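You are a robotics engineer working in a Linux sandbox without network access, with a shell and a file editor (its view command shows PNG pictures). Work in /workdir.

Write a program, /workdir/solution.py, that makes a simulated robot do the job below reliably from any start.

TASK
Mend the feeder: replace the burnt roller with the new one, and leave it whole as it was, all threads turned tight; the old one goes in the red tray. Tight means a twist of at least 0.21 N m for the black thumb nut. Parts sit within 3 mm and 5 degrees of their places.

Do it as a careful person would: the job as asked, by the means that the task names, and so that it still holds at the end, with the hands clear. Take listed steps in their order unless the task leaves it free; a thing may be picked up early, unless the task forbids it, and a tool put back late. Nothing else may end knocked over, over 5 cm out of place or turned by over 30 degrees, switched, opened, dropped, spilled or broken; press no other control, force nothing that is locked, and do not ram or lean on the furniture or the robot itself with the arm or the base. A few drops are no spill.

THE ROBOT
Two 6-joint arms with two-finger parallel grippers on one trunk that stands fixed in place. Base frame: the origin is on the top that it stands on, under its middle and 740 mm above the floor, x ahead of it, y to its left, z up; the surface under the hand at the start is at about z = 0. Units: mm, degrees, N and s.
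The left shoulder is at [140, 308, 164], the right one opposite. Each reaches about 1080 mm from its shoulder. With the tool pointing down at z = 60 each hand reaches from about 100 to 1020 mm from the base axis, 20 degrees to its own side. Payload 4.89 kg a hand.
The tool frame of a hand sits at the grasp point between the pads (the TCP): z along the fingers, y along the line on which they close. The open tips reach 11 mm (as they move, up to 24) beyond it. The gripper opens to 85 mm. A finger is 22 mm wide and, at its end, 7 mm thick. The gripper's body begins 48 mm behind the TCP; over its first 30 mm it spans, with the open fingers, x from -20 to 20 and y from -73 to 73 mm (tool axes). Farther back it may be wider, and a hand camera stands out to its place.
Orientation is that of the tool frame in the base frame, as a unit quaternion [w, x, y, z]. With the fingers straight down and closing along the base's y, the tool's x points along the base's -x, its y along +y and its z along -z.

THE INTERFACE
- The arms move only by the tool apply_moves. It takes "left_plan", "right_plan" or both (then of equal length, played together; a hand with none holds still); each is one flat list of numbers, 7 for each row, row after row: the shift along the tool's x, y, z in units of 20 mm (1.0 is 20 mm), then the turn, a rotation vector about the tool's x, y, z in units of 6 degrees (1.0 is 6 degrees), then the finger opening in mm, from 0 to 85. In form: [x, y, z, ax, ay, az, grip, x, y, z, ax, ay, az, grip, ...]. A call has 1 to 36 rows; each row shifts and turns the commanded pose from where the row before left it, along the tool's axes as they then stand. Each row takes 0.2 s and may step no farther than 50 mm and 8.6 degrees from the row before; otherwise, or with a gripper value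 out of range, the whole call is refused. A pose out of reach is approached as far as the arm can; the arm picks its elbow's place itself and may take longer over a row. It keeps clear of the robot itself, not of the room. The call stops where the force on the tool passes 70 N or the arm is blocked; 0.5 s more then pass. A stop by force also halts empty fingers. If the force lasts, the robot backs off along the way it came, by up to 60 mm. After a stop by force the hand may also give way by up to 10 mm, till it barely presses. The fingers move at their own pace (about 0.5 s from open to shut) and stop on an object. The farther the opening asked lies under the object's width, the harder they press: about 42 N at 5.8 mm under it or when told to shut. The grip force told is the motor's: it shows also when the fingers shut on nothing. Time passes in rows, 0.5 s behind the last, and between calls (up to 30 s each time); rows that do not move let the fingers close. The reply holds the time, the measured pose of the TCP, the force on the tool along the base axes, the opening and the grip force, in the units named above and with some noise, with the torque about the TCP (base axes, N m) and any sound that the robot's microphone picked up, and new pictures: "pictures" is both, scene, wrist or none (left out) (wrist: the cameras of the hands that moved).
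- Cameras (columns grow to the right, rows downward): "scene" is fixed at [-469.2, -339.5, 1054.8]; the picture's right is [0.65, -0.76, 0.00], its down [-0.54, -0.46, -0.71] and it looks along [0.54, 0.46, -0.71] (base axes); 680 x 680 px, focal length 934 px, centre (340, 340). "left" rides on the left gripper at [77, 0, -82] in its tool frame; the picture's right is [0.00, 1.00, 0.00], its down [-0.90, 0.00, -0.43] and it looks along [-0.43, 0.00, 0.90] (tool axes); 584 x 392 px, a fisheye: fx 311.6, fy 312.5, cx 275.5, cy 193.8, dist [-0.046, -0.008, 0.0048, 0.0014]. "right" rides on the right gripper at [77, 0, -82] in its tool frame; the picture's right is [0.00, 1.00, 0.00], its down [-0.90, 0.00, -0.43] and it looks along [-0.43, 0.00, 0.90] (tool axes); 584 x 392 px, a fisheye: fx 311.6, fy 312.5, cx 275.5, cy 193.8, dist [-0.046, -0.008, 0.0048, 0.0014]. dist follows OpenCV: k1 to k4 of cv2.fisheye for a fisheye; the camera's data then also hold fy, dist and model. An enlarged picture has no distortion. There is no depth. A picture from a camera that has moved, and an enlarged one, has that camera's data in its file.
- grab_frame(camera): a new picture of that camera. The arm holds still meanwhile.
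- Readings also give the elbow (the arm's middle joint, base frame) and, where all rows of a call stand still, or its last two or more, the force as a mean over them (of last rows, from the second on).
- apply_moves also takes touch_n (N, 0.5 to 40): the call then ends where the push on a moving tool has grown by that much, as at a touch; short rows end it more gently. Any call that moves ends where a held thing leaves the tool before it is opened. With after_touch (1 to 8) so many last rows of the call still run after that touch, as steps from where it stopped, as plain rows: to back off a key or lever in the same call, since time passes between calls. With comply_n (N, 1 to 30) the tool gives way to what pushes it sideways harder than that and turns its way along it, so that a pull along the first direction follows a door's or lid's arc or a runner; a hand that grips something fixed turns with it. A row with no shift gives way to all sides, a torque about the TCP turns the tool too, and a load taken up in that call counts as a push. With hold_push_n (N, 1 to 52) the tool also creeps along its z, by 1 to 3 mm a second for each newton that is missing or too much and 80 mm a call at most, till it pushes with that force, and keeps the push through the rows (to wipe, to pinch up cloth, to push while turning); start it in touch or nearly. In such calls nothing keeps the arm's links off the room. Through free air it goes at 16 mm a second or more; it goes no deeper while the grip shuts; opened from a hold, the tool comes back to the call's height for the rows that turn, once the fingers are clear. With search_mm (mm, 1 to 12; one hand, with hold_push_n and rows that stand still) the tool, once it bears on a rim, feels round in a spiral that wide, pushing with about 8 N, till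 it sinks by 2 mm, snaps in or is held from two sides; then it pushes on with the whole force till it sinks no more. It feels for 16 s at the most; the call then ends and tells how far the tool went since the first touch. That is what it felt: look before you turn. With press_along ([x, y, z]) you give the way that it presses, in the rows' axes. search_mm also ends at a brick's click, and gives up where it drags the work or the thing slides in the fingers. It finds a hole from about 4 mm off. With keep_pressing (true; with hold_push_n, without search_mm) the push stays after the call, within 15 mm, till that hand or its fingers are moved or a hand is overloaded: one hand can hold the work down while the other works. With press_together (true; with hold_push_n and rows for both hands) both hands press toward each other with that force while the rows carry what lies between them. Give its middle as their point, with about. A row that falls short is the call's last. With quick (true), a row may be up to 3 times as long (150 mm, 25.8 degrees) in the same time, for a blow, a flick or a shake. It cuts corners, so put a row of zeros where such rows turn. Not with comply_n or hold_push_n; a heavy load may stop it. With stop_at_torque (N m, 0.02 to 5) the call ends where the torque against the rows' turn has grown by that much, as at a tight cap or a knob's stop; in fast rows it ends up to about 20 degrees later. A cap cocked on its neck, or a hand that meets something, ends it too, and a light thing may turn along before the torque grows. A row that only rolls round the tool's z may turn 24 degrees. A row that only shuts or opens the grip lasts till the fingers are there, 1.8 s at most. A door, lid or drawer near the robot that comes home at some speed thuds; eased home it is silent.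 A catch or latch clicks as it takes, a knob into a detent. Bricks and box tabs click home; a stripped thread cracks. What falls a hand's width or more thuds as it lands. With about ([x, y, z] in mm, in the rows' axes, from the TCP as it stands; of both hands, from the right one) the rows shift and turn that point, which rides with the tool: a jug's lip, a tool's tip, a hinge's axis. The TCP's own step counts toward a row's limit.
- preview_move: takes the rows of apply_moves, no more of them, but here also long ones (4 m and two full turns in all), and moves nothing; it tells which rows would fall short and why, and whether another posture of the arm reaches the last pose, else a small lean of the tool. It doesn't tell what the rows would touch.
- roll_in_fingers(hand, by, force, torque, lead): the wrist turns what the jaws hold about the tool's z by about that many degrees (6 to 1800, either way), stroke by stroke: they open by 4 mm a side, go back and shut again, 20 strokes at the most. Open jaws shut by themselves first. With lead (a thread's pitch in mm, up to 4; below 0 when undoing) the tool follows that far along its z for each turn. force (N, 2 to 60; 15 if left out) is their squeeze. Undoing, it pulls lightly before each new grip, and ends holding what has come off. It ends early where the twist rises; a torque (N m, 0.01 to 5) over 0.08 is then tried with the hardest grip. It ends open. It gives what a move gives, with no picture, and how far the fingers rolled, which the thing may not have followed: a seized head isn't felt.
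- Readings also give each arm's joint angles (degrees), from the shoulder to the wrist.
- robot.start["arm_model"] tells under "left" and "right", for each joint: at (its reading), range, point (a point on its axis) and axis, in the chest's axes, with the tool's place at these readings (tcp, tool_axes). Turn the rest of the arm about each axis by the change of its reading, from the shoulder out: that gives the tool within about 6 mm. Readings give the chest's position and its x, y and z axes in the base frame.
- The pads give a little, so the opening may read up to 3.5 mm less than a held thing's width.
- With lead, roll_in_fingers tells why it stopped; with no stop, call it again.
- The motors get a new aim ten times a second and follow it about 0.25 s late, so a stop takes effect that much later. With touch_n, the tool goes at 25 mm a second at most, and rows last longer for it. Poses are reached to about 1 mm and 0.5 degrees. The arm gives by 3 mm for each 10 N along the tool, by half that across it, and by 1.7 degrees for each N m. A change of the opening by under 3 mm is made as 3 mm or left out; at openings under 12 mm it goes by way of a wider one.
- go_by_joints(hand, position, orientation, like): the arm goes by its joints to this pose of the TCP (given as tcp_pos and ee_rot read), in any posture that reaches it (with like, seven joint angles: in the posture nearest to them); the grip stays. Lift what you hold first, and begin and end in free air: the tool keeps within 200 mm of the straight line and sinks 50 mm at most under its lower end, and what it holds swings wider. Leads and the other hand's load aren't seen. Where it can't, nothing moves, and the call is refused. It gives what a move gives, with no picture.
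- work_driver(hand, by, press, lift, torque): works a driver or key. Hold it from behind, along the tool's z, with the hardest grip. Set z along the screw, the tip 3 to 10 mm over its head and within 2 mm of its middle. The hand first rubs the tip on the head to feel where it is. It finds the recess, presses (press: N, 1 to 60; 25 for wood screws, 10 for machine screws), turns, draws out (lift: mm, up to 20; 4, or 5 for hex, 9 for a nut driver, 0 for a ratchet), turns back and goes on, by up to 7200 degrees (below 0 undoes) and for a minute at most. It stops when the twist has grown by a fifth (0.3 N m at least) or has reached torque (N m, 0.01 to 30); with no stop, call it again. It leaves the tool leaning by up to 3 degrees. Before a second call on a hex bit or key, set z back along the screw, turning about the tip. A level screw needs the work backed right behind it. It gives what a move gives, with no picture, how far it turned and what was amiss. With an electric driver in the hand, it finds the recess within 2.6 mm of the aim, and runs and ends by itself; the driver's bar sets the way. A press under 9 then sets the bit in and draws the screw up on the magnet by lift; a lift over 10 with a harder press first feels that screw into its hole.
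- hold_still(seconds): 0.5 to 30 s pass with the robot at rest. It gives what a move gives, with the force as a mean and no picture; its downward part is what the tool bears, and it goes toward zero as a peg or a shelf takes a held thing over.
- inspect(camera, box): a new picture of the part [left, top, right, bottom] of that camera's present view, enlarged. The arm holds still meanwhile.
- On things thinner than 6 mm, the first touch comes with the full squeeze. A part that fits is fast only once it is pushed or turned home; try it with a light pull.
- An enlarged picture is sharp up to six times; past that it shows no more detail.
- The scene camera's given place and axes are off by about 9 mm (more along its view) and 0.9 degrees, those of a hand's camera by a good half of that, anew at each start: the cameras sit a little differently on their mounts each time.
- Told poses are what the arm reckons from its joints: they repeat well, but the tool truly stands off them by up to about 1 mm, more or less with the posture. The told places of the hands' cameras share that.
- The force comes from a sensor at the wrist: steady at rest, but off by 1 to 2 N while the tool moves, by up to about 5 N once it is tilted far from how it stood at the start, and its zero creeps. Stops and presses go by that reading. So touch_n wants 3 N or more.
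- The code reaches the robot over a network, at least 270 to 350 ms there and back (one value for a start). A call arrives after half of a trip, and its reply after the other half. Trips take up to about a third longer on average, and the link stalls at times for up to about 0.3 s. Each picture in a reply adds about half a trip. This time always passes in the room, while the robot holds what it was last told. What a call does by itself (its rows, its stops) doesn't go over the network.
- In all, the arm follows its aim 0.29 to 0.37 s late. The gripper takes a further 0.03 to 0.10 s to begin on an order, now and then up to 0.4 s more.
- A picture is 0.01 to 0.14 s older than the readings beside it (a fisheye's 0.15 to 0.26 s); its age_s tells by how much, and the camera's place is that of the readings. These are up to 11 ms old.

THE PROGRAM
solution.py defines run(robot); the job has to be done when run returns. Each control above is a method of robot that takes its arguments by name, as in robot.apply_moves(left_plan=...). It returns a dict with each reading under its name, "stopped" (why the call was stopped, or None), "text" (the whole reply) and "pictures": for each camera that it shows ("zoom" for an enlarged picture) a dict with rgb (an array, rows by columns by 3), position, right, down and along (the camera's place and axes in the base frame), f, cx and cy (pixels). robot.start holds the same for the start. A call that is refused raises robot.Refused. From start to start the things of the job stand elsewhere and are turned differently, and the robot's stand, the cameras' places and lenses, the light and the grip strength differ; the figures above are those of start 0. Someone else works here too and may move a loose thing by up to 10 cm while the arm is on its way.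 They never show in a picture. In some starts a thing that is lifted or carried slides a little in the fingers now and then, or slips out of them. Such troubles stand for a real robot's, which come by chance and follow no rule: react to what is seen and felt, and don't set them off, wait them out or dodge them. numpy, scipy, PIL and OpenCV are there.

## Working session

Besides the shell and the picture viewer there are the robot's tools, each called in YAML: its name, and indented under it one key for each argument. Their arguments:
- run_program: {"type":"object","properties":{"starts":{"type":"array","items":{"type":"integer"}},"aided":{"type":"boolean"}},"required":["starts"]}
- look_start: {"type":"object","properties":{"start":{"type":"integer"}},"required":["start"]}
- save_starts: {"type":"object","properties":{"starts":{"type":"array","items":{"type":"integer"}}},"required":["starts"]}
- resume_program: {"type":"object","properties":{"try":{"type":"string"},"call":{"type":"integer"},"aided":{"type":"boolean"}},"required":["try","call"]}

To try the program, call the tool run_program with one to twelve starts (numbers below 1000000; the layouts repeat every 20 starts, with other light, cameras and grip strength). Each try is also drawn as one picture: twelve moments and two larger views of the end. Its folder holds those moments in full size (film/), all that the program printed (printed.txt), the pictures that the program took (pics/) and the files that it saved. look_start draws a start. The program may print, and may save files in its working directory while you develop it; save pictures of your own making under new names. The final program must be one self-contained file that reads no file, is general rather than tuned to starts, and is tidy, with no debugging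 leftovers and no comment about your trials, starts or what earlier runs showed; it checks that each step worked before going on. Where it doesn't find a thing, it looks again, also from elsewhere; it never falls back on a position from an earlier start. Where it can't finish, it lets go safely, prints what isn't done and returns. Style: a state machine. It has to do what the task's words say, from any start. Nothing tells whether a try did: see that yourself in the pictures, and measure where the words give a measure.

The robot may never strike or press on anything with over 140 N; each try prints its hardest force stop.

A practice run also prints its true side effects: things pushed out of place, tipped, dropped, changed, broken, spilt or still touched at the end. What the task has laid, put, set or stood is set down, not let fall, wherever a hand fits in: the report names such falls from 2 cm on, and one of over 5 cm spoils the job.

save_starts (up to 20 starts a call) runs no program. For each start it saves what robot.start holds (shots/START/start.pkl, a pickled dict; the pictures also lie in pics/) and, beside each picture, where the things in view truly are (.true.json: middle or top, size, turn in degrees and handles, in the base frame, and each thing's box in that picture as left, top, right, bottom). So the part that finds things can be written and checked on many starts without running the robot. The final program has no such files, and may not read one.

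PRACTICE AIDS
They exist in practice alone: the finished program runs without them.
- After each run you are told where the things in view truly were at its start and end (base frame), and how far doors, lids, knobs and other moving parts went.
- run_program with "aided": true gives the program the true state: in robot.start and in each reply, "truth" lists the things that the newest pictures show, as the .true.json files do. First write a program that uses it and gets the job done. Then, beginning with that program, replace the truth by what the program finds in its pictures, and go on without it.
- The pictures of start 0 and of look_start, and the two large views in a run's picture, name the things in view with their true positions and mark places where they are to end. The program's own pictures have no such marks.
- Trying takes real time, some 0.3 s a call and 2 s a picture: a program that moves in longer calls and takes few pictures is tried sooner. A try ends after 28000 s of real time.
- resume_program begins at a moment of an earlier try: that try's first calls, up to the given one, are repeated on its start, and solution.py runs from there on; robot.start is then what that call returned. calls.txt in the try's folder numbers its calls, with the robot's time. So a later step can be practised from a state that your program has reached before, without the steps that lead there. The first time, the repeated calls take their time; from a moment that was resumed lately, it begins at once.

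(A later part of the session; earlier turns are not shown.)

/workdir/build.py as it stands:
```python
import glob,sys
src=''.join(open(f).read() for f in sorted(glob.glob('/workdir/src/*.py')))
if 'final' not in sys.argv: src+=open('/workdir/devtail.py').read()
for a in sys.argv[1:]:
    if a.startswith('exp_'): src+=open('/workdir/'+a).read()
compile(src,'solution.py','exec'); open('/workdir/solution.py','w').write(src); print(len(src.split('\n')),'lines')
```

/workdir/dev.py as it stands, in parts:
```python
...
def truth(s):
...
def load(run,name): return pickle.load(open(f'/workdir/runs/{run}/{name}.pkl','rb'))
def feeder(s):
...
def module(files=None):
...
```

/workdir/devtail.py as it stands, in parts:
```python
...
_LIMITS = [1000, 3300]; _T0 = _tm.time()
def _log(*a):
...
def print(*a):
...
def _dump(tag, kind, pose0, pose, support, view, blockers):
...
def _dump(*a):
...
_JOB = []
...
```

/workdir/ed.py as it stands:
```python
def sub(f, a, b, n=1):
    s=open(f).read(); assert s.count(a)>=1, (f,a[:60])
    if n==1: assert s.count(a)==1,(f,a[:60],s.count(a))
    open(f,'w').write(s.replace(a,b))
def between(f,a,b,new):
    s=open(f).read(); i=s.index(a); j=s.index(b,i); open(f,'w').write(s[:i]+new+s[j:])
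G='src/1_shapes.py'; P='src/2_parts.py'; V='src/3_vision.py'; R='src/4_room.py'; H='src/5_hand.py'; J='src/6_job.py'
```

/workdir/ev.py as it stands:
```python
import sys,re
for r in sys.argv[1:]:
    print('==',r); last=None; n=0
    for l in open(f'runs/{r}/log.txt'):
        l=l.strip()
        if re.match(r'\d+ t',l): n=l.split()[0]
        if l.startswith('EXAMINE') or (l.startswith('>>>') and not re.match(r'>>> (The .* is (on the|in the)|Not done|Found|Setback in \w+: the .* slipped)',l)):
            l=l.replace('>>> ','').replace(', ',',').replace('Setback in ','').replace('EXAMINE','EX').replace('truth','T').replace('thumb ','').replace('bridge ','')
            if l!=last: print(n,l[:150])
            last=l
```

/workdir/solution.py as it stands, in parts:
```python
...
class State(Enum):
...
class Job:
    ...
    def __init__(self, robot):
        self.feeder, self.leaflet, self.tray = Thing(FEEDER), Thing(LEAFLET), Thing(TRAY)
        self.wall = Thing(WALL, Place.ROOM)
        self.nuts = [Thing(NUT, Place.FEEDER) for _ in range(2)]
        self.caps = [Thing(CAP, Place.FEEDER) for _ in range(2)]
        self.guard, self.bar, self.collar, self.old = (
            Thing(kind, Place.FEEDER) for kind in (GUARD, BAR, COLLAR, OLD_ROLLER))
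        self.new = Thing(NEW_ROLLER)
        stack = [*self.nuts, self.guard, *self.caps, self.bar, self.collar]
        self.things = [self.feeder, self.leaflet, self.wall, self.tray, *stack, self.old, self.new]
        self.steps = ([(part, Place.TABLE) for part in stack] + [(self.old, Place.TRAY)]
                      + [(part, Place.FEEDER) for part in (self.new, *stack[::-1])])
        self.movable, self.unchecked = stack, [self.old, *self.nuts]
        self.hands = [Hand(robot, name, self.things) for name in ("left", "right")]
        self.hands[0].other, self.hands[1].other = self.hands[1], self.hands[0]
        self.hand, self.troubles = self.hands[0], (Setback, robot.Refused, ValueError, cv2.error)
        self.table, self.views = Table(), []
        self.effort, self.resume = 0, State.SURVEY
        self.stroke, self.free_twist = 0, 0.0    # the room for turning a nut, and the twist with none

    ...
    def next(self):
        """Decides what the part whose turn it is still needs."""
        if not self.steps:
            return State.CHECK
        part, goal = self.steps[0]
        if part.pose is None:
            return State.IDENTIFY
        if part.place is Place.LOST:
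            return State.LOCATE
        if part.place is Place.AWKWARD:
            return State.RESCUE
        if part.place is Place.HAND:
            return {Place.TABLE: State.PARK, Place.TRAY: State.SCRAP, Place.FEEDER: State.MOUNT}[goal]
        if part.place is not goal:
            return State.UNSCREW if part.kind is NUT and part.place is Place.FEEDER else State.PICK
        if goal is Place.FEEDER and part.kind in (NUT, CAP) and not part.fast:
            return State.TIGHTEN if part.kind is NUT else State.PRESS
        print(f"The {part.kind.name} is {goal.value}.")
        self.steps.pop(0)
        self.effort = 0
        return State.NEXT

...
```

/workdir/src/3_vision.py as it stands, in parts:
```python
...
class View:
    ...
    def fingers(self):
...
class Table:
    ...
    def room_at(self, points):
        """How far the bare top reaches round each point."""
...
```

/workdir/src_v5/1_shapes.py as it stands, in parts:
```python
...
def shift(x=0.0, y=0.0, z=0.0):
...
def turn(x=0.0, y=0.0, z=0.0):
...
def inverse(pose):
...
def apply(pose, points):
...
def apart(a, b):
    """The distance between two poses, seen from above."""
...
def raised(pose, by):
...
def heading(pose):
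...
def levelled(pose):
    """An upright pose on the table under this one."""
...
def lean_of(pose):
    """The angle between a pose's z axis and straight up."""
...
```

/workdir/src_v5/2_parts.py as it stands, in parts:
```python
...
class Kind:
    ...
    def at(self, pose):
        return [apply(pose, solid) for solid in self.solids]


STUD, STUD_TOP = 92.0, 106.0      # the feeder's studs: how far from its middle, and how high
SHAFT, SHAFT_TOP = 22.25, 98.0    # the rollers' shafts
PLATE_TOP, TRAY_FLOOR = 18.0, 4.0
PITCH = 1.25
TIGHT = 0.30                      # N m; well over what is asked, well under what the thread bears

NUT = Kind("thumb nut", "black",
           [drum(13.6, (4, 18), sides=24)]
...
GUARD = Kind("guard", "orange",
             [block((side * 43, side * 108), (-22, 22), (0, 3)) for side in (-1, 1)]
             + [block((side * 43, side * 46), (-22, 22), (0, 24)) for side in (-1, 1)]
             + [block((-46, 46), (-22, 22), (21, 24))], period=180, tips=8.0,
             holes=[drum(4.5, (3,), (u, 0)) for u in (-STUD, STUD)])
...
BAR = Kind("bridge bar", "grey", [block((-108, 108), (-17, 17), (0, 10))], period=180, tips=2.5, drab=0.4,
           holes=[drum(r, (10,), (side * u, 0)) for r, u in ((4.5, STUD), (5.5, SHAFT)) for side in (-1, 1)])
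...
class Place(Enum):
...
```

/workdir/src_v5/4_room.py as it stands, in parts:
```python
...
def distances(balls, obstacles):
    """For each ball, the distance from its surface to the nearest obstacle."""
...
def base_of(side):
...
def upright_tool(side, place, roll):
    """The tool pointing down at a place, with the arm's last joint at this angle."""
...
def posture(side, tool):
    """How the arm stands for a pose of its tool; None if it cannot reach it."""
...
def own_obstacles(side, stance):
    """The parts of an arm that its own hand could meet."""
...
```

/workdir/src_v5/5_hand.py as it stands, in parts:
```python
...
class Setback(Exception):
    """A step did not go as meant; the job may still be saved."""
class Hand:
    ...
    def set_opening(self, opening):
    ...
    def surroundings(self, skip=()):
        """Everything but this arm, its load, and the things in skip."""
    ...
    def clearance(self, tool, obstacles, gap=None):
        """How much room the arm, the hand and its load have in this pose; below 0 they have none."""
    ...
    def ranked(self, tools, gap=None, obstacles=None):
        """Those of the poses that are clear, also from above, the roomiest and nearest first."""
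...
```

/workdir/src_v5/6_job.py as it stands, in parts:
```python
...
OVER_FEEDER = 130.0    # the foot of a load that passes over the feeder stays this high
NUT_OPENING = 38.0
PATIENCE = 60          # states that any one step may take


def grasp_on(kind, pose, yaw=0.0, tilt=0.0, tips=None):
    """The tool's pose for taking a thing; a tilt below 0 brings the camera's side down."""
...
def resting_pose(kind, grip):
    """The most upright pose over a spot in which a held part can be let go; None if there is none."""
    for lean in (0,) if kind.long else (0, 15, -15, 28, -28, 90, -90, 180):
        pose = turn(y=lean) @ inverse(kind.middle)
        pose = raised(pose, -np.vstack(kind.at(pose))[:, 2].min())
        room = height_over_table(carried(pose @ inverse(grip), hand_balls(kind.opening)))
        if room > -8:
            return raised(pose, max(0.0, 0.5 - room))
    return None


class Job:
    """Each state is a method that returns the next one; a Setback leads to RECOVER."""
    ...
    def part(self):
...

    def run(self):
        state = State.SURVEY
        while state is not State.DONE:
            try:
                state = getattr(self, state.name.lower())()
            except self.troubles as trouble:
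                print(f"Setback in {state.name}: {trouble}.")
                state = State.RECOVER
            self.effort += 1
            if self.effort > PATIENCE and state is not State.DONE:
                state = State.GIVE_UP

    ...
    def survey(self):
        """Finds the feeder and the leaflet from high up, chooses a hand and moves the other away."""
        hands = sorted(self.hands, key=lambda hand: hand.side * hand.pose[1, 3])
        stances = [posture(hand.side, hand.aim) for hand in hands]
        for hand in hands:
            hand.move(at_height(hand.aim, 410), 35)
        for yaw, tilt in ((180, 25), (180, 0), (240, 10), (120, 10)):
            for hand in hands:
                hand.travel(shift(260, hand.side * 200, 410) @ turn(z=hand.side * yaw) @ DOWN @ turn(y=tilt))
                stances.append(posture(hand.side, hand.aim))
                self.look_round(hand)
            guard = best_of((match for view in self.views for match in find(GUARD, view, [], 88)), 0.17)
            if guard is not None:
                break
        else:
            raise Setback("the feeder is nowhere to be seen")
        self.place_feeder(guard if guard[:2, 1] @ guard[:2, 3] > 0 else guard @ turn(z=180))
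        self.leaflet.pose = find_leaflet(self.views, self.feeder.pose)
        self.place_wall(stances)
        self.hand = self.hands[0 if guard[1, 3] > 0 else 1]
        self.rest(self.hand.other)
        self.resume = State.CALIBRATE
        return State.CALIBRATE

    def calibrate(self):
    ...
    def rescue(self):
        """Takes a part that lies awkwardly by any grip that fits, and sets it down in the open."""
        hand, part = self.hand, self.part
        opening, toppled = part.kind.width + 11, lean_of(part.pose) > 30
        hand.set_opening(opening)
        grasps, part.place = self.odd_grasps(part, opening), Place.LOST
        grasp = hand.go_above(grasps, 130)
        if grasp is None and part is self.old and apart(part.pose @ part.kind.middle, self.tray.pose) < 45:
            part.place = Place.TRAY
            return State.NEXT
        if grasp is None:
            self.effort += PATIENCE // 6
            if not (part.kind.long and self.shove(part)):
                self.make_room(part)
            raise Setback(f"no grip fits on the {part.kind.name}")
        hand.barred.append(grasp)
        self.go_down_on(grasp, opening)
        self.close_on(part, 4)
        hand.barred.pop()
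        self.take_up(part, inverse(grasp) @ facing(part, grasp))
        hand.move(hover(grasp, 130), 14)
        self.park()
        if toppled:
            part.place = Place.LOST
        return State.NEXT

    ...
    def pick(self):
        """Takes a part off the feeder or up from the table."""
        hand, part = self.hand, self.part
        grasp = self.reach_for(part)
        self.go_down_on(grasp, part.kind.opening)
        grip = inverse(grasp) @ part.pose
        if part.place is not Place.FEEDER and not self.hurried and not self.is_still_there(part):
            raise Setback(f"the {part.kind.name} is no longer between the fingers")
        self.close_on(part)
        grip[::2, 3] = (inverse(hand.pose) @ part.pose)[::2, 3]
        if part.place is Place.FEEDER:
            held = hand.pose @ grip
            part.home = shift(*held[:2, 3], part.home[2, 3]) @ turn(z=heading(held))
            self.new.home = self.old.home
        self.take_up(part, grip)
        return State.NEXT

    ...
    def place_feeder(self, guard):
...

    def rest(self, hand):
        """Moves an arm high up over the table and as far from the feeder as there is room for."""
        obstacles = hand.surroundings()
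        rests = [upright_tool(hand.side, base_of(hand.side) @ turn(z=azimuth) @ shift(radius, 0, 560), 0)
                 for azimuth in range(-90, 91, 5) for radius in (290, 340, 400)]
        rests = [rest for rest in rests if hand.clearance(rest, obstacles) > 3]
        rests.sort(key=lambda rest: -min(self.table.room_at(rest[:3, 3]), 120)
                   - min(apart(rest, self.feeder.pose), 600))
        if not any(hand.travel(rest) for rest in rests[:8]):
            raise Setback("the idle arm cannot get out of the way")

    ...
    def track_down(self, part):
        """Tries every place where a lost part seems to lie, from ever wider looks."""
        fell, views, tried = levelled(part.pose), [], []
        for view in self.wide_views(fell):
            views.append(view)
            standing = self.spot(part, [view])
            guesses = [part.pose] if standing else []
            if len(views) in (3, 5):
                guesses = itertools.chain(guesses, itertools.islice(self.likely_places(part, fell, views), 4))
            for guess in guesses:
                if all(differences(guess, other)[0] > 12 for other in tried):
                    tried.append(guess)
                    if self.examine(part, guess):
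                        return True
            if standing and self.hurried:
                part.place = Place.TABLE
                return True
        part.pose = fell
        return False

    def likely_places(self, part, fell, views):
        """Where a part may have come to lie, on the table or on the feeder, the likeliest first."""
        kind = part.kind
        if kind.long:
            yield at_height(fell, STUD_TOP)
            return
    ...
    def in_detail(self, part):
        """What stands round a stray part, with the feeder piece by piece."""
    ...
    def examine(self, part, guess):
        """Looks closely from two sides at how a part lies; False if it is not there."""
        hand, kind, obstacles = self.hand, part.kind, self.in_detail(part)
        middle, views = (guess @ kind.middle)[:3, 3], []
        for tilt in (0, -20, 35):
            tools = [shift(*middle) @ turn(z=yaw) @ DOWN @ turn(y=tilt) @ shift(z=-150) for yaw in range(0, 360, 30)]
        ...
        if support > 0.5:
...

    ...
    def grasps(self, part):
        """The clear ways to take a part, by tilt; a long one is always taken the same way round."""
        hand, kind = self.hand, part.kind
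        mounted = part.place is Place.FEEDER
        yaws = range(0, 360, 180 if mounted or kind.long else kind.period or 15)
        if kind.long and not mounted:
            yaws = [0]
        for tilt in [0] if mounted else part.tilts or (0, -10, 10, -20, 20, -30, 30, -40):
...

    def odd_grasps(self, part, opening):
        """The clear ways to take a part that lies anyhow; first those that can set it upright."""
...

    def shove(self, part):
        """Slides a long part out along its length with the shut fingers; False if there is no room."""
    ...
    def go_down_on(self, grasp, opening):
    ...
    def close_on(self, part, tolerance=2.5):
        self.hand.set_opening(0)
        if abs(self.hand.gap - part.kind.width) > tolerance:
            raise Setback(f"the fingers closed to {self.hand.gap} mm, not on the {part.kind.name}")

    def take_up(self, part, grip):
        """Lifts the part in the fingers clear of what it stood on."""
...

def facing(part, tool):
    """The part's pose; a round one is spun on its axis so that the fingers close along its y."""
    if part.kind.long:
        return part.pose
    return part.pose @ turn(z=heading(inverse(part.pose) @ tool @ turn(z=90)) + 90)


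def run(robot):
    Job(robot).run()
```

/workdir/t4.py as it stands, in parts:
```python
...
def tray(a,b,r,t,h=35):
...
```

View /workdir/v/a.png

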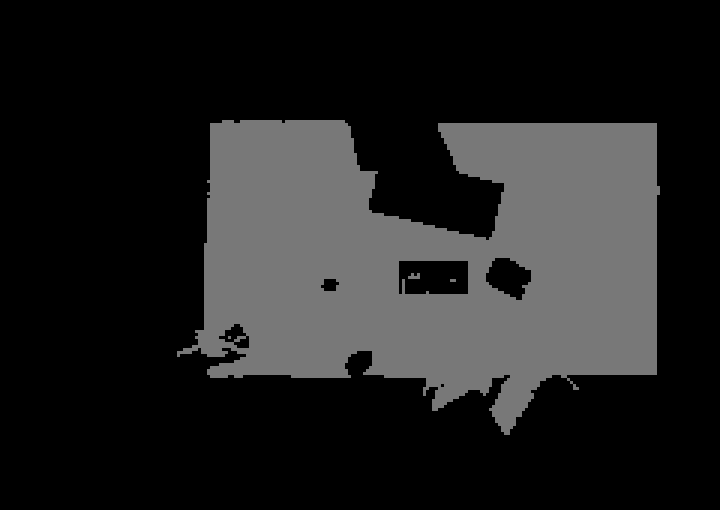

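```bash
cd /workdir && for r in runs/02[23]_*; do if grep -q "no grip\|nowhere" $r/log.txt; then python3 ev.py $(basename $r) | grep -B1 "==\|no grip\|nowhere" | grep -v "^--" | awk '!s[substr($0,index($0," "))]++' | cut -c1-135 | head -7; grep -c "mended" $r/log.txt; fi; done; cat exp_drop2.py
```

```text
== 022_start401
131 EX guard [43,180,12] True AWKWARD [46,177,6] 27 T [([49,175,12],180)]
133 RESCUE: no grip fits on the guard.
218 RESCUE: the fingers closed to 0.0 mm,not on the guard.
220 LOCATE: the guard is nowhere to be seen.
0
== 022_start404
624 EX nut [-25,29,27] False LOST [-29,109,9] 0 T [([91,0,100],0),([-106,-219,15],90)]
640 LOCATE: the nut is nowhere to be seen.
669 EX nut [-33,41,27] False LOST [-29,109,9] 0 T [([91,0,100],0),([-106,-219,15],90)]
745 EX nut [238,-159,12] False LOST [-29,109,9] 0 T [([91,0,100],0),([-106,-219,15],90)]
0
== 022_start407
262 PICK: the bar cannot be taken in the usual way.
265 RESCUE: no grip fits on the bar.
0
== 022_start410
144 EX cap [-16,-28,25] True AWKWARD [-15,-32,26] 37 T [([-109,130,7],0),([-16,-32,25],0)]
146 RESCUE: no grip fits on the cap.
1
== 022_start413
187 RESCUE: the fingers closed to 0.0 mm,not on the guard.
189 LOCATE: the guard is nowhere to be seen.
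0
== 022_start416
102 EX nut [196,-124,12] False LOST [45,-59,9] 0 T [([10,150,9],0),([254,-607,-731],0)]
102 LOCATE: the nut is nowhere to be seen.
0
== 023_start420
272 EX collar [26,63,9] True AWKWARD [26,65,12] 85 T [([-23,0,72],0),([26,64,11],90)]
274 RESCUE: no grip fits on the collar.
293 EX collar [28,63,9] True AWKWARD [26,64,12] 88 T [([-23,0,72],0),([26,64,11],90)]
314 EX collar [24,65,9] True AWKWARD [26,65,11] 86 T [([-23,0,72],0),([26,64,11],90)]
335 EX collar [28,63,9] True AWKWARD [26,64,11] 89 T [([-23,0,72],0),([26,64,11],90)]
0
== 023_start423
306 PICK: the bar cannot be taken in the usual way.
315 RESCUE: no grip fits on the bar.
1
== 023_start427
483 PICK: the bar cannot be taken in the usual way.
487 RESCUE: no grip fits on the bar.
0
== 023_start428
218 EX collar [23,-201,9] True AWKWARD [24,-197,11] 87 T [([-22,0,72],0),([24,-197,11],90)]
220 RESCUE: no grip fits on the collar.
239 EX collar [25,-198,9] True AWKWARD [24,-198,11] 85 T [([-22,0,72],0),([24,-197,11],90)]
263 EX collar [24,-198,9] True AWKWARD [24,-197,11] 85 T [([-22,0,72],0),([24,-197,11],90)]
284 EX collar [24,-198,9] True AWKWARD [24,-198,10] 85 T [([-22,0,72],0),([24,-197,11],90)]
0
== 023_start431
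367 PICK: the bar cannot be taken in the usual way.
376 RESCUE: no grip fits on the bar.
1
== 023_start434
239 EX burnt roller [178,56,23] True AWKWARD [192,64,2] 79 T [([-739,-862,-718],90)]
241 RESCUE: no grip fits on the burnt roller.
257 EX burnt roller [194,59,23] True AWKWARD [195,64,9] 81 T [([-739,-862,-718],90)]
281 EX burnt roller [320,141,23] True AWKWARD [323,139,2] 90 T [([-739,-862,-718],90)]
299 EX burnt roller [334,146,23] True AWKWARD [336,146,2] 89 T [([-739,-862,-718],90)]
0
== 023_start437
132 EX cap [-69,120,7] True AWKWARD [-67,119,10] 86 T [([-66,120,11],86),([23,1,95],0)]
134 RESCUE: no grip fits on the cap.
150 EX cap [-66,121,9] True AWKWARD [-67,119,11] 86 T [([-66,120,11],86),([23,1,95],0)]
162 EX cap [-68,120,7] True AWKWARD [-67,119,11] 86 T [([-66,120,11],86),([23,1,95],0)]
0
== 023_start439
204 EX burnt roller [29,-264,23] True AWKWARD [32,-253,21] 90 T [([33,-254,22],90)]
206 RESCUE: no grip fits on the burnt roller.
216 EX burnt roller [39,-254,24] True AWKWARD [32,-253,21] 90 T [([33,-254,22],90)]
228 EX burnt roller [31,-255,24] True AWKWARD [32,-254,21] 90 T [([33,-254,22],90)]
243 EX burnt roller [32,-251,24] True AWKWARD [32,-254,21] 90 T [([33,-254,22],90)]
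0


# ---- experiment: let go of a few parts beside the feeder and let the program recover
_DONE = set(); _PLAN = []
def _truth_of(part, near):
    tr = getattr(_JOB[0].hand.robot, 'truth', None) or []
    tr = tr['things'] if isinstance(tr, dict) else tr
    key = part.kind.name.split()[-1] if 'roller' not in part.kind.name else part.kind.name
    back = inverse(_JOB[0].feeder.pose)
    return [(np.round(apply(back, t['centre'])).astype(int).tolist(), t.get('tilt')) for t in tr if key in t['name'] and 'centre' in t]
_travel = Hand.travel
def _drop_travel(self, goal, beyond=()):
    job, part = _JOB[0], self.load
    if not _PLAN:
        rng = np.random.default_rng(int(abs(self.robot.start['pictures']['scene']['position'][0]) * 10) + SEED)
        _PLAN.extend([rng, {rng.choice([14, 11, 11, 6]), *rng.choice([1, 2, 4, 5, 7, 7, 8, 9, 9, 10, 12, 13, 15, 16], COUNT, replace=False)}])
    rng, n = _PLAN[0], len(job.steps)
    if not part or n in _DONE or n not in _PLAN[1]: return _travel(self, goal, beyond)
    _DONE.add(n)
    if n <= 8:
        away = self.aim; _travel(self, goal, beyond); goal = away
    d = rng.uniform(4, 75); way = (goal - self.aim)[:2, 3]; way = way / np.linalg.norm(way)
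    poses = line(self.aim, shift(*way * d) @ self.aim @ turn(z=rng.uniform(-0.25, 0.25) * d), 20)
    if part.kind.long:
        poses = line(self.aim, shift(*job.feeder.pose[:3, 1] * (part.kind.width / 2 + rng.uniform(58, 62))) @ self.aim, 20); poses += poses[-1:] * 4
    self.load = None
    self.play(poses + poses[-1:] * 2, [0] * len(poses) + [part.kind.width + 6] * 2)
    self.load = part
    print('DROP', n, part.kind.name, np.round(apply(inverse(job.feeder.pose), (self.pose @ self.grip)[:3, 3])).astype(int).tolist())
    self.set_opening(0)
Hand.travel = _drop_travel
_examine = Job.examine
def _log_examine(self, part, guess):
    r = _examine(self, part, guess); back = inverse(self.feeder.pose)
    _log('   EXAMINE', part.kind.name, np.round(apply(back, (guess @ part.kind.middle)[:3, 3])).astype(int).tolist(), r, part.place.name,
         np.round(apply(back, (part.pose @ part.kind.middle)[:3, 3])).astype(int).tolist(), round(lean_of(part.pose)), 'truth', _truth_of(part, guess))
    return r
Job.examine = _log_examine
_fit_fallen = fit_fallen
def fit_fallen(kind, guess, views):
    r = _fit_fallen(kind, guess, views)
    for v in views: _dump('fallen', kind, guess, *r, v, [])
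    return r
_wide = Job.wide_views
def _log_wide(self, near):
    for v in _wide(self, near):
        _N[0] += 1; cv2.imwrite(f'f{_N[0]:03d}_wide.jpg', v.raw[..., ::-1])
        if self.steps: _log('   WIDE', _N[0], _truth_of(self.part, near))
        yield v
Job.wide_views = _log_wide
SEED, COUNT = 1, 2
_LIMITS[:] = 1400, 4200
```

```bash
cd /workdir && sed -n 1,181p src/5_hand.py
```

```text
# ------------------------------------------------------------------ the hand

class Setback(Exception):
    """A step did not go as meant; the job may still be saved."""


class Hand:
    """One arm with its gripper and camera.

    Rows are steps from the commanded pose, which no reading tells. So aim keeps track of it by
    dead reckoning, and a Kalman filter, with doubt as its covariance, trims it by the readings.
    """

    SCATTER = np.diag(np.repeat([0.45, 0.25], 3) ** 2)    # of the tool about the commanded pose

    def __init__(self, robot, name, things):
        self.robot, self.name, self.things = robot, name, things
        self.side = 1 if name == "left" else -1
        self.other = None
        self.load, self.grip = None, None    # the thing held, and its pose in the tool's frame
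        self.barred = []                     # poses at which the arm has met something unseen
        self.lens = Lens()
        self.read(robot.start)
        self.aim, self.doubt, self.opening = self.pose, self.SCATTER, min(self.gap, 85.0)
        self.camera = View(robot.start["pictures"][name], self.lens, self.pose)

    def read(self, reply):
        w, x, y, z = reply[f"{self.name}_ee_rot"]
        self.pose = shift(*reply[f"{self.name}_tcp_pos"])
        self.pose[:3, :3] = Rotation.from_quat([x, y, z, w]).as_matrix()
        self.force = np.array(reply.get(f"{self.name}_mean force") or reply[f"{self.name}_force"], float)
        self.twist = reply[f"{self.name}_torque"][2]
        self.gap = reply[f"{self.name}_finger_gap"]

    def has_lost_load(self):
        return self.load is not None and self.gap < self.load.kind.width - 4

    # Moving

    def plan(self, poses, openings):
        """The rows that lead through the poses, rounded as the robot rounds them, and their true path."""
        path, rows = [self.aim], []
        for pose, opening in zip(poses, openings):
            step = step_between(path[-1], pose)
            if abs(step[5]) > 8.5:
                step[[0, 1, 3, 4]] = 0
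            step = np.append(step[:3].round(1), step[3:].round(2))
            rows += [*step / (20, 20, 20, 6, 6, 6), opening]
            path.append(nudged(path[-1], step))
        return {f"{self.name}_plan": [float(value) for value in rows]}, path

    def advance(self, aim):
        change = inverse(aim) @ self.aim
        spin, lever = change[:3, :3], np.radians(change[:3, 3])
        carry = np.block([[spin, np.cross(lever, spin.T).T], [0 * spin, spin]])
        self.aim, self.doubt = aim, carry @ self.doubt @ carry.T + 0.02 * self.SCATTER

    def trim(self):
        gain = self.doubt @ inverse(self.doubt + self.SCATTER)
        self.aim = nudged(self.aim, gain @ step_between(self.aim, self.pose))
        self.doubt = self.doubt - gain @ self.doubt

    def play(self, poses, openings=None, **limits):
        """Goes through the poses, one to a row; tells whether a touch or a twist ended it early."""
        openings = openings or [self.opening] * len(poses)
        for first in range(0, len(poses), 36):
            rows, path = self.plan(poses[first:first + 36], openings[first:])
            reply = self.robot.apply_moves(**rows, **limits)
            self.read(reply)
            stopped, self.opening = reply["stopped"], openings[first:first + 36][-1]
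            if stopped:
                legs = [(a, step_between(a, b)) for a, b in zip(path, path[1:])]
                reached, step = min(((nudged(a, step * share), step) for a, step in legs
                                     for share in np.linspace(0, 1, 12)),
                                    key=lambda place: differences(place[0], self.pose).sum())
                self.advance(reached)
                self.doubt = self.doubt + np.outer(step, step) / (step @ step + 1e-6)
            else:
                self.advance(path[-1])
            astray = differences(self.aim, self.pose).max() > 7 + 3 * math.sqrt(self.doubt.trace())
            if astray or "measured" in (stopped or ""):
                self.aim, self.doubt = self.pose, self.SCATTER
            if self.has_lost_load():
                raise Setback(f"the {self.load.kind.name} slipped out of the fingers")
            if astray or (stopped and not limits):
                raise Setback(f"the {self.name} arm did not get there: {stopped or 'it fell short'}")
            if stopped:
                return True
        return False

    def move(self, goal, stride=20.0, **limits):
        return self.play(line(self.aim, goal, stride), **limits)

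    def feel_in(self):
        """Presses lightly and feels round in a spiral until the load sinks onto its pin."""
        rows, _ = self.plan([self.aim] * 3, [self.opening] * 3)
        self.read(self.robot.apply_moves(**rows, hold_push_n=8, search_mm=4))
        self.aim, self.doubt = self.pose, 4 * self.SCATTER

    def set_opening(self, opening):
        self.play([self.aim], [min(opening, 85.0)])

    def let_go(self, opening):
        self.load = None
        self.set_opening(opening)

    # Keeping clear

    def surroundings(self, skip=()):
        """Everything but this arm, its load, and the things in skip."""
        obstacles = list(TRUNK)
        for thing in self.things:
            stands_alone = thing.place not in (Place.FEEDER, Place.HAND, Place.LOST)
            if stands_alone and thing.pose is not None and thing not in skip:
                obstacles += obstacles_of(thing)
        stance = posture(self.other.side, self.other.aim)
        if stance:
            obstacles += own_obstacles(self.other.side, stance)
            obstacles += [rod(*stance.forearm, 65), rod(stance.forearm[1], stance.wrist[0], 65),
                          rod(*apply(self.other.aim, [(0, 0, 25), (0, 0, -300)]), 110)]
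        return obstacles

    def clearance(self, tool, obstacles, gap=None):
        """How much room the arm, the hand and its load have in this pose; below 0 they have none."""
        stance = posture(self.side, tool)
        balls = carried(tool, hand_balls(gap or self.gap))
        if (stance is None or height_over_table(balls) < 0
                or any(differences(tool, pose).max() < 25 for pose in self.barred)):
            return -math.inf
        if self.load:
            balls = np.vstack([balls, carried(tool @ self.grip, load_balls(self.load.kind))])
        return min(distances(balls, obstacles + own_obstacles(self.side, stance)).min(),
                   distances(arm_balls(stance), obstacles).min(), stance.span - TIGHTEST_FOLD)

    def can_reach(self, poses):
        """Asks the robot, which knows its own body best."""
        poses = poses[::-math.ceil(len(poses) / 36)][::-1]
        reply = self.robot.preview_move(**self.plan(poses, [self.opening] * len(poses))[0])
        return "every row is in reach" in reply["text"]

    def routes(self, goal):
        """Ways to a pose that keep clear of everything, the lowest first."""
        obstacles = self.surroundings()
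        margin = np.clip(min(self.clearance(pose, obstacles) for pose in (self.aim, goal)) - 3, -8, 10)

        def clear(poses):
            return all(self.clearance(pose, obstacles) >= margin for pose in poses)

        for height in (0, 150, 190, 250, 320, 400):
            up, over = (at_height(pose, max(height, pose[2, 3])) for pose in (self.aim, goal))
            rise, fall = line(self.aim, up), line(over, goal)
            if not clear([over, *rise, *fall]):
                return
            for bulge in (0, 70, -70, 150, -150) if height > 150 else (0,):
                if clear(across := sweep(self.side, up, over, bulge)):
                    yield rise + across + fall

    def travel(self, goal, beyond=()):
        """Goes to a pose from which those beyond can be reached; False if there is no way."""
        for poses in itertools.islice(self.routes(goal), 3):
            if self.can_reach(poses + list(beyond)):
                trail = [self.aim, *poses]
                try:
                    self.play(poses + poses[-1:] * 2)
                except Setback:
                    if not self.has_lost_load():
                        self.back_off(trail)
                    raise
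                self.trim()
                return True
        return False

    def back_off(self, trail):
        """Returns a few rows along the way it came, and shuns the place where it was stopped."""
        self.barred.append(self.aim)
        reached = int(np.argmin([differences(pose, self.aim).sum() for pose in trail]))
        way = [self.aim, *trail[max(0, reached - 4):max(1, reached)][::-1]]
        self.play([pose for a, b in zip(way, way[1:]) for pose in line(a, b)])
```

```bash
cd /workdir && python3 - <<'E'
from ed import *
sub(P,'''        return [apply(pose, solid) for solid in self.solids]
''','''        return [apply(pose, solid) for solid in self.solids]

    def across(self, grip):
        """How wide it is between the fingers, given its pose in the tool's frame."""
        return self.height if by_its_ends(grip) else self.width


def by_its_ends(grip):
    return abs(grip[1, 2]) > 0.7
''')
sub(H,'self.gap < self.load.kind.width - 4','self.gap < self.load.kind.across(self.grip) - 4')
sub(J,'''        opening, toppled = part.kind.width + 11, lean_of(part.pose) > 30
        hand.set_opening(opening)
        grasps, part.place = self.odd_grasps(part, opening), Place.LOST
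''','''        toppled = lean_of(part.pose) > 30
        hand.set_opening(part.kind.width + TIGHT_FIT)
        grasps, part.place = self.odd_grasps(part), Place.LOST
''')
sub(J,'''        hand.barred.append(grasp)
        self.go_down_on(grasp, opening)
''','''        grip = inverse(grasp) @ facing(part, grasp)
        hand.barred.append(grasp)
        self.go_down_on(grasp, part.kind.across(grip) + TIGHT_FIT)
''')
sub(J,'self.take_up(part, inverse(grasp) @ facing(part, grasp))','self.take_up(part, grip)')
sub(J,'''NUT_OPENING = 38.0
''','''NUT_OPENING = 38.0
TIGHT_FIT = 11.0       # how much wider than a part the fingers open in a cramped place
''')
between(J,'    def odd_grasps(','    def shove(','''    def odd_grasps(self, part):
        """The clear ways to take a part that lies anyhow; first those that can set it upright."""
        kind, lean, obstacles = part.kind, math.radians(lean_of(part.pose)), self.in_detail(part)
        depth = (kind.height * abs(math.cos(lean)) + kind.width * math.sin(lean)) / 2
        middle, axis = part.pose @ kind.middle, heading(part.pose @ turn(y=90))
        if kind.long or math.sin(lean) < 0.35:
            holds = [(middle @ shift(along), heading(middle) + np.arange(0, 360, kind.period or 30), kind.width)
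                     for along in {GUARD: (0, -35, 35), BAR: (0, -35, 35, -70, 70)}.get(kind, (0,))]
        else:
            holds = [(middle, (axis, axis + 180), kind.width)]
            if math.sin(lean) > 0.95:
                holds += [(shift(*apply(turn(z=axis), (0, aside, 0))) @ middle, (axis - 90, axis + 90), kind.height)
                          for aside in kind.width * np.array([0, -0.2, 0.2])]
        choices = []
        for rank, (spot, yaws, width) in enumerate(holds):
            foot = shift(*spot[:3, 3]) @ shift(z=-depth)
            for tilt in range(-40, 51, 10):
                tools = [grasp_on(kind, foot, yaw, tilt, depth / 2) for yaw in yaws]
                for tool in self.hand.ranked(tools, width + TIGHT_FIT, obstacles)[:4]:
                    if (rest := resting_pose(kind, inverse(tool) @ facing(part, tool))) is not None:
                        choices.append((3 * lean_of(rest) + abs(tilt) + 10 * rank, tool))
        return [tool for _, tool in sorted(choices, key=lambda choice: choice[0])]

''')
sub(J,'''        self.hand.set_opening(0)
        if abs(self.hand.gap - part.kind.width) > tolerance:
            raise Setback(f"the fingers closed to {self.hand.gap} mm, not on the {part.kind.name}")
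''','''        hand = self.hand
        hand.set_opening(0)
        if abs(hand.gap - part.kind.across(inverse(hand.pose) @ part.pose)) > tolerance:
            raise Setback(f"the fingers closed to {hand.gap} mm, not on the {part.kind.name}")
''')
between(J,'def facing(','def run(','''def facing(part, tool):
    """The part's pose; a round one is spun on its axis so that its y lies square to the fingers."""
    if part.kind.long:
        return part.pose
    square = turn() if by_its_ends(inverse(tool) @ part.pose) else turn(z=90)
    return part.pose @ turn(z=heading(inverse(part.pose) @ tool @ square) + 90)


''')
sub(J,'''        part.pose = fell
        return False

    def likely_places(self, part, fell, views):
        """Where a part may have come to lie, on the table or on the feeder, the likeliest first."""
''','''        part.pose = fell
        ends = [] if part.kind.long else [self.feeder.pose @ shift(u) for u in (-520, 520)]
        rolled = (guess for end in ends for guess in itertools.islice(self.likely_places(part, end, views), 2))
        return any(self.examine(part, guess) for guess in rolled)

    def likely_places(self, part, fell, views):
        """Where a part may have come to lie near a place, on the table or on the feeder, the likeliest first."""
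''')
E
cat > t30.py <<'E'
from dev import *
import itertools,sys
m=module()
def job(k):
    c,y=feeder(k); F=m.shift(*c)@m.turn(z=y); T=truth(k)
    class R:
        Refused=Exception; start=pickle.load(open(f'shots/{k%20}/start.pkl','rb'))
    J=m.Job(R); J.place_feeder(m.raised(F,88)); J.hand=J.hands[0 if c[1]>0 else 1]
    P=lambda t:m.shift(*t['centre'][:2])@m.turn(z=t['yaw'])
    J.leaflet.pose=P(T['leaflet']); J.wall.pose=F@m.shift(y=450)
    if 'red tray' in T: J.tray.pose=P(T['red tray'])
    o=J.hand.other; o.aim=m.upright_tool(o.side,m.base_of(o.side)@m.turn(z=20*o.side)@m.shift(340,0,560),0)
    J.hand.aim=m.upright_tool(J.hand.side,m.raised(F,250),0)
    return J,F
def lay(J,part,p,axis):
    part.place=m.Place.AWKWARD; part.pose=m.shift(*p[:2],part.kind.width/2)@m.turn(z=axis)@m.turn(y=90)@m.turn(z=37)@m.inverse(part.kind.middle)
def tell(J,part):
    G=J.odd_grasps(part); out=[]
    for g in G[:2]:
        grip=m.inverse(g)@m.facing(part,g); r=m.resting_pose(part.kind,grip)
        out.append(f"{'END' if m.by_its_ends(grip) else 'dia'} tilt{180-m.lean_of(g):.0f} rest{m.lean_of(r):.0f} tool{180-m.lean_of(r@m.inverse(grip)):.0f}")
    return f'{len(G)} {out}'
if __name__=='__main__':
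    J,F=job(617); part=J.nuts[0]
    for az in(-60,-30,0,30,60,90):
        o=J.hand.other; o.aim=m.upright_tool(1,m.base_of(1)@m.turn(z=az)@m.shift(340,0,560),0)
        lay(J,part,(128,359),48); print('617 az',az,tell(J,part))
    for k,nm,uv in((420,'collar',(26,67)),(428,'collar',(24,-197)),(439,'old',(33,-254)),(404,'nut',(-106,-219)),(420,'nut',(26,70)),(420,'old',(26,77)),(420,'cap',(26,66)),(420,'cap',(26,150))):
        J,F=job(k); part={'collar':J.collar,'old':J.old,'nut':J.nuts[0],'cap':J.caps[0]}[nm]; p=m.apply(F,(*uv,0))
        b=min([m.base_of(1)[:2,3],m.base_of(-1)[:2,3],np.zeros(2)],key=lambda b:np.linalg.norm(b-p[:2])); d=p[:2]-b
        axis=m.heading(F) if uv[1]>0 else np.degrees(np.arctan2(d[1],d[0]))+90
        lay(J,part,p,axis); print(k,nm,np.int32(p),f'base dist {np.linalg.norm(d):.0f}',tell(J,part))
E
python3 t30.py
```

```text
617 az -60 11 ['END tilt30 rest90 tool0', 'END tilt40 rest90 tool0']
617 az -30 6 ['END tilt40 rest90 tool0', 'END tilt50 rest90 tool0']
617 az 0 0 []
617 az 30 0 []
617 az 60 0 []
617 az 90 7 ['END tilt40 rest90 tool0', 'END tilt50 rest90 tool0']
420 collar [337 224   0] base dist 339 1 ['END tilt20 rest90 tool0']
428 collar [ 174 -424    0] base dist 115 4 ['END tilt30 rest90 tool0', 'END tilt30 rest90 tool0']
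439 old [ 16 -83   0] base dist 85 2 ['END tilt10 rest28 tool62', 'END tilt10 rest90 tool0']
404 nut [ 50 -44   0] base dist 67 10 ['END tilt30 rest90 tool0', 'END tilt30 rest90 tool0']
420 nut [340 224   0] base dist 342 2 ['END tilt20 rest90 tool0', 'END tilt20 rest90 tool0']
420 old [347 224   0] base dist 348 5 ['END tilt10 rest28 tool62', 'END tilt10 rest90 tool0']
420 cap [336 224   0] base dist 339 1 ['END tilt20 rest90 tool0']
420 cap [420 224   0] base dist 410 0 []
```

```bash
cd /workdir && python3 - <<'E'
from ed import *
sub(J,'''    for lean in (0,) if kind.long else (0, 15, -15, 28, -28, 90, -90, 180):
''','''    for lean in (0,) if kind.long else (90, -90) if by_its_ends(grip) else (0, 15, -15, 28, -28, 90, -90, 180):
''')
between(J,'    def rest(self, hand):','        if not any(hand.travel(rest)','''    def rest(self, hand, stray=None):
        """Moves an arm high up over the table, far from the feeder and with its shoulder off a stray part."""
        def merit(rest):
            worth = min(self.table.room_at(rest[:3, 3]), 120) + min(apart(rest, self.feeder.pose), 600)
            if stray is not None:
                shoulder = own_obstacles(hand.side, posture(hand.side, rest))
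                worth += 5 * min(distances(np.array([[*stray[:2, 3], 164, 0]]), shoulder)[0], 40)
            return worth

        obstacles = hand.surroundings()
        rests = [upright_tool(hand.side, base_of(hand.side) @ turn(z=azimuth) @ shift(radius, 0, 560), 0)
                 for azimuth in range(-90, 91, 5) for radius in (290, 340, 400)]
        rests = sorted((rest for rest in rests if hand.clearance(rest, obstacles) > 3), key=merit, reverse=True)
''')
sub(J,'''        hand, kind, obstacles = self.hand, part.kind, self.in_detail(part)
        middle, views =''','''        hand, kind = self.hand, part.kind
        if 70 < apart(guess, base_of(hand.other.side)) < 220:
            self.rest(hand.other, guess)
        obstacles = self.in_detail(part)
        middle, views =''')
E
cat > t31.py <<'E'
from t30 import *
for k in (617,604,602,613,600,605,609,618):
    J,F=job(k); o=J.hand.other; loc=m.apply(m.inverse(F),J.table.cells); J.table.bare=(abs(loc[...,0])<750)&(loc[...,1]>-340)&(loc[...,1]<520)
    def travel(g,o=o): o.aim=g; return True
    o.travel=travel; out=[]
    J.rest(o); out.append(str(np.int32(o.aim[:2,3])))
    for a in (0,-42,-90):
        a*=o.side; p=m.apply(m.base_of(o.side)@m.turn(z=a),(91,0,0)); part=J.nuts[0]; lay(J,part,p,a+90); J.rest(o,part.pose)
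        out.append(f"{np.int32(o.aim[:2,3])} {tell(J,part)[:18]}")
    print(k,np.int32(F[:2,3]),' | '.join(out))
E
python3 t31.py; python3 mock.py 0 17 | cut -c1-250
```

```text
617 [ 270 -250] [345 369] | [446 316] 2 ['END tilt30 res | [ 60 710] 9 ['END tilt30 res | [229 782] 3 ['END tilt30 res
604 [ 270 -150] [460 420] | [460 420] 2 ['END tilt30 res | [ 60 710] 9 ['END tilt30 res | [229 782] 3 ['END tilt30 res
602 [ 296 -268] [265 214] | [265 214] 0 [] | [ 60 130] 0 [] | [ 60 130] 2 ['END tilt40 res
613 [270  50] [ 311 -565] | [ 446 -523] 0 [] | [  60 -710] 8 ['END tilt30 res | [ 246 -642] 3 ['END tilt30 res
600 [270 250] [ 345 -369] | [ 453 -350] 2 ['END tilt30 res | [ 446 -316] 0 [] | [ 163 -806] 3 ['END tilt30 res
605 [ 270 -250] [345 369] | [446 316] 2 ['END tilt30 res | [ 60 710] 9 ['END tilt30 res | [229 782] 3 ['END tilt30 res
609 [ 226 -197] [265 214] | [265 214] 0 [] | [246 197] 0 [] | [ 60 130] 2 ['END tilt40 res
618 [ 155 -127] [265 214] | [265 214] 0 [] | [265 214] 0 [] | [ 60 130] 2 ['END tilt40 res
0 625s cpu 16s wall 285 arm 265 rest [ 388 -331] nut[-50,110] nut[150,129] guard[249,109] cap[-110,129] cap[-209,130] bar[-290,70] collar[89,-109] roller[226,-112] roller[194,207]tilt20 ['Tightened a thumb nut to 0.40 N m.', 'Tightened a thumb nut to
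17 595s cpu 18s wall 351 arm 346 rest [388 331] nut[-29,110] nut[-210,-9] guard[-170,-129] cap[-110,109] cap[-209,90] bar[-290,129] collar[-190,149] roller[252,0] ['Tightened a thumb nut to 0.40 N m.', 'Tightened a thumb nut to 0.40 N m.']
```

```bash
cd /workdir && python3 - <<'E'
from ed import *
sub(J,'''            return State.RESCUE
''','''            return State.RESCUE
        if self.giving_way:
            self.rest(self.hand.other)
''')
sub(J,'''        obstacles = hand.surroundings()
        rests = [upright''','''        obstacles, self.giving_way = hand.surroundings(), stray is not None
        rests = [upright''')
sub(J,'''        self.effort, self.resume = 0, State.SURVEY
''','''        self.effort, self.resume, self.giving_way = 0, State.SURVEY, False
''')
E
cat > exp_log.py <<'E'


def _truth_of(part, near):
    tr = getattr(_JOB[0].hand.robot, 'truth', None) or []
    tr = tr['things'] if isinstance(tr, dict) else tr
    key = part.kind.name.split()[-1] if 'roller' not in part.kind.name else part.kind.name
    back = inverse(_JOB[0].feeder.pose)
    return [(np.round(apply(back, t['centre'])).astype(int).tolist(), t.get('tilt')) for t in tr if key in t['name'] and 'centre' in t]
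_examine = Job.examine
def _log_examine(self, part, guess):
    r = _examine(self, part, guess); back = inverse(self.feeder.pose)
    _log('   EXAMINE', part.kind.name, np.round(apply(back, (guess @ part.kind.middle)[:3, 3])).astype(int).tolist(), r, part.place.name,
         np.round(apply(back, (part.pose @ part.kind.middle)[:3, 3])).astype(int).tolist(), round(lean_of(part.pose)), 'truth', _truth_of(part, guess))
    return r
Job.examine = _log_examine
_fit_fallen = fit_fallen
def fit_fallen(kind, guess, views):
    r = _fit_fallen(kind, guess, views)
    for v in views: _dump('fallen', kind, guess, *r, v, [])
    return r
_next = Job.next
def _short_next(self):
    return State.DONE if len(self.steps) < 17 else _next(self)
Job.next = _short_next
_LIMITS[:] = 600, 1800
E
python3 build.py exp_log.py
```

```text
1926 lines
```

run_program:
  starts: [617]
  aided: true

```text
start 617: the program ran to its end; ended at 44 s after 26 calls; force stops 0; side effects: none; picture: runs/027_start617/film.png
truly, at the start (base frame, mm): metal drive roller middle [270.0, -227.0, 42.0], turned -90.0 degrees; new roller middle [246.0, 92.0, 24.0], turned -91.0 degrees; bridge bar middle [270.0, -250.0, 83.0], turned -90.0 degrees; orange guard middle [270.0, -250.0, 100.0], turned -90.0 degrees; black thumb nut middle [270.0, -158.0, 100.0], turned -90.0 degrees; black thumb nut middle [270.0, -342.0, 100.0], turned -90.0 degrees; burnt roller middle [270.0, -272.0, 42.0], turned -90.0 degrees; scrap top [270.0, -502.0, 4.0], turned -118.0 degrees; red tray middle [270.0, -502.0, 18.0], turned -118.0 degrees; leaflet middle [536.0, -260.0, 133.0], turned -103.0 degrees
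truly, at the end (base frame, mm): metal drive roller middle [270.0, -227.0, 42.0], turned -90.0 degrees; new roller middle [246.0, 92.0, 24.0], turned -91.0 degrees; bridge bar middle [270.0, -250.0, 83.0], turned -90.0 degrees; orange guard middle [270.0, -250.0, 100.0], turned -90.0 degrees; black thumb nut middle [270.0, -158.0, 100.0], turned -90.0 degrees; black thumb nut middle [270.0, -342.0, 100.0], turned -90.0 degrees; burnt roller middle [270.0, -272.0, 42.0], turned -90.0 degrees; scrap top [270.0, -502.0, 4.0], turned -118.0 degrees; leaflet middle [536.0, -260.0, 133.0], turned -103.0 degrees; red tray middle [270.0, -502.0, 18.0], turned -118.0 degrees
70s real, cpu 12;
```

```bash
cd /workdir && sed -i 's/len(self.steps) < 17/len(self.steps) < 16/' exp_log.py && python3 build.py exp_log.py
```

```text
1926 lines
```

run_program:
  starts: [617]
  aided: true

```text
start 617: the program ran to its end; ended at 150 s after 54 calls; force stops 0; side effects: none; picture: runs/028_start617/film.png
truly, at the start (base frame, mm): metal drive roller middle [270.0, -227.0, 42.0], turned -90.0 degrees; new roller middle [246.0, 92.0, 24.0], turned -91.0 degrees; bridge bar middle [270.0, -250.0, 83.0], turned -90.0 degrees; orange guard middle [270.0, -250.0, 100.0], turned -90.0 degrees; black thumb nut middle [270.0, -158.0, 100.0], turned -90.0 degrees; black thumb nut middle [270.0, -342.0, 100.0], turned -90.0 degrees; burnt roller middle [270.0, -272.0, 42.0], turned -90.0 degrees; scrap top [270.0, -502.0, 4.0], turned -118.0 degrees; red tray middle [270.0, -502.0, 18.0], turned -118.0 degrees; leaflet middle [536.0, -260.0, 133.0], turned -103.0 degrees
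truly, at the end (base frame, mm): metal drive roller middle [270.0, -227.0, 42.0], turned -90.0 degrees; new roller middle [246.0, 92.0, 24.0], turned -91.0 degrees; brass collar middle [270.0, -272.0, 72.0], turned -90.0 degrees; bridge bar middle [270.0, -250.0, 83.0], turned -90.0 degrees; orange guard middle [270.0, -250.0, 100.0], turned -90.0 degrees; blue shaft cap middle [270.0, -227.0, 95.0], turned -90.0 degrees; blue shaft cap middle [270.0, -272.0, 95.0], turned -90.0 degrees; black thumb nut middle [379.0, -220.0, 9.0], turned -174.0 degrees; black thumb nut middle [270.0, -342.0, 100.0], turned -90.0 degrees; burnt roller middle [270.0, -272.0, 42.0], turned -90.0 degrees; scrap top [270.0, -502.0, 4.0], turned -118.0 degrees; leaflet middle [536.0, -260.0, 133.0], turned -103.0 degrees; red tray middle [270.0, -502.0, 18.0], turned -118.0 degrees
202s real, cpu 13;
```

```bash
cd /workdir && cat > exp_resume.py <<'E'


_calibrate = Job.calibrate
def _lost_calibrate(self):
    r = _calibrate(self)
    self.nuts[0].place, self.nuts[0].pose = Place.LOST, levelled(self.nuts[0].pose)
    return r
Job.calibrate = _lost_calibrate
_run = run
def run(robot):
    start = dict(robot.hold_still(seconds=0.5))
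    start["pictures"] = {n: robot.grab_frame(camera=n)["pictures"][n] for n in ("left", "right")}
    class Again:
        Refused = robot.Refused
        def __getattr__(self, name): return getattr(robot, name)
    again = Again(); again.start = start
    _run(again)
E
python3 build.py exp_log.py exp_resume.py
```

```text
1943 lines
```

resume_program:
  try: "026_start617"
  call: 55
  aided: true

```text
start 617: the program ran to its end; ended at 873 s after 278 calls; force stops 0; side effects: none; picture: runs/029_start617/film.png
truly, at the start (base frame, mm): metal drive roller middle [270.0, -227.0, 42.0], turned -90.0 degrees; new roller middle [246.0, 92.0, 24.0], turned -91.0 degrees; bridge bar middle [270.0, -250.0, 83.0], turned -90.0 degrees; orange guard middle [270.0, -250.0, 100.0], turned -90.0 degrees; black thumb nut middle [270.0, -158.0, 100.0], turned -90.0 degrees; black thumb nut middle [270.0, -342.0, 100.0], turned -90.0 degrees; burnt roller middle [270.0, -272.0, 42.0], turned -90.0 degrees; scrap top [270.0, -502.0, 4.0], turned -118.0 degrees; red tray middle [270.0, -502.0, 18.0], turned -118.0 degrees; leaflet middle [536.0, -260.0, 133.0], turned -103.0 degrees
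truly, at the end (base frame, mm): metal drive roller middle [270.0, -227.0, 42.0], turned -90.0 degrees; new roller middle [246.0, 92.0, 24.0], turned -91.0 degrees; bridge bar middle [270.0, -250.0, 83.0], turned -90.0 degrees; orange guard middle [270.0, -250.0, 100.0], turned -90.0 degrees; black thumb nut middle [128.0, 359.0, 14.0], turned -57.0 degrees; black thumb nut middle [270.0, -342.0, 100.0], turned -90.0 degrees; burnt roller middle [270.0, -272.0, 42.0], turned -90.0 degrees; scrap top [270.0, -502.0, 4.0], turned -118.0 degrees
1020s real, cpu 234; Setback in LOCATE: the thumb nut is nowhere to be seen. | Not done: the thumb nut on the table. | Not done: the guard on the table. | Not done: the cap on the table. | Not done: the bridge bar on the table. | Not done: the collar on the table. | Not done: the burnt roller in the red tray. | Not done: the new roller on the feeder. | Not done: the collar on the feeder. | Not done: the bridge bar on the feeder. | Not done: the cap on the feeder. | N
```

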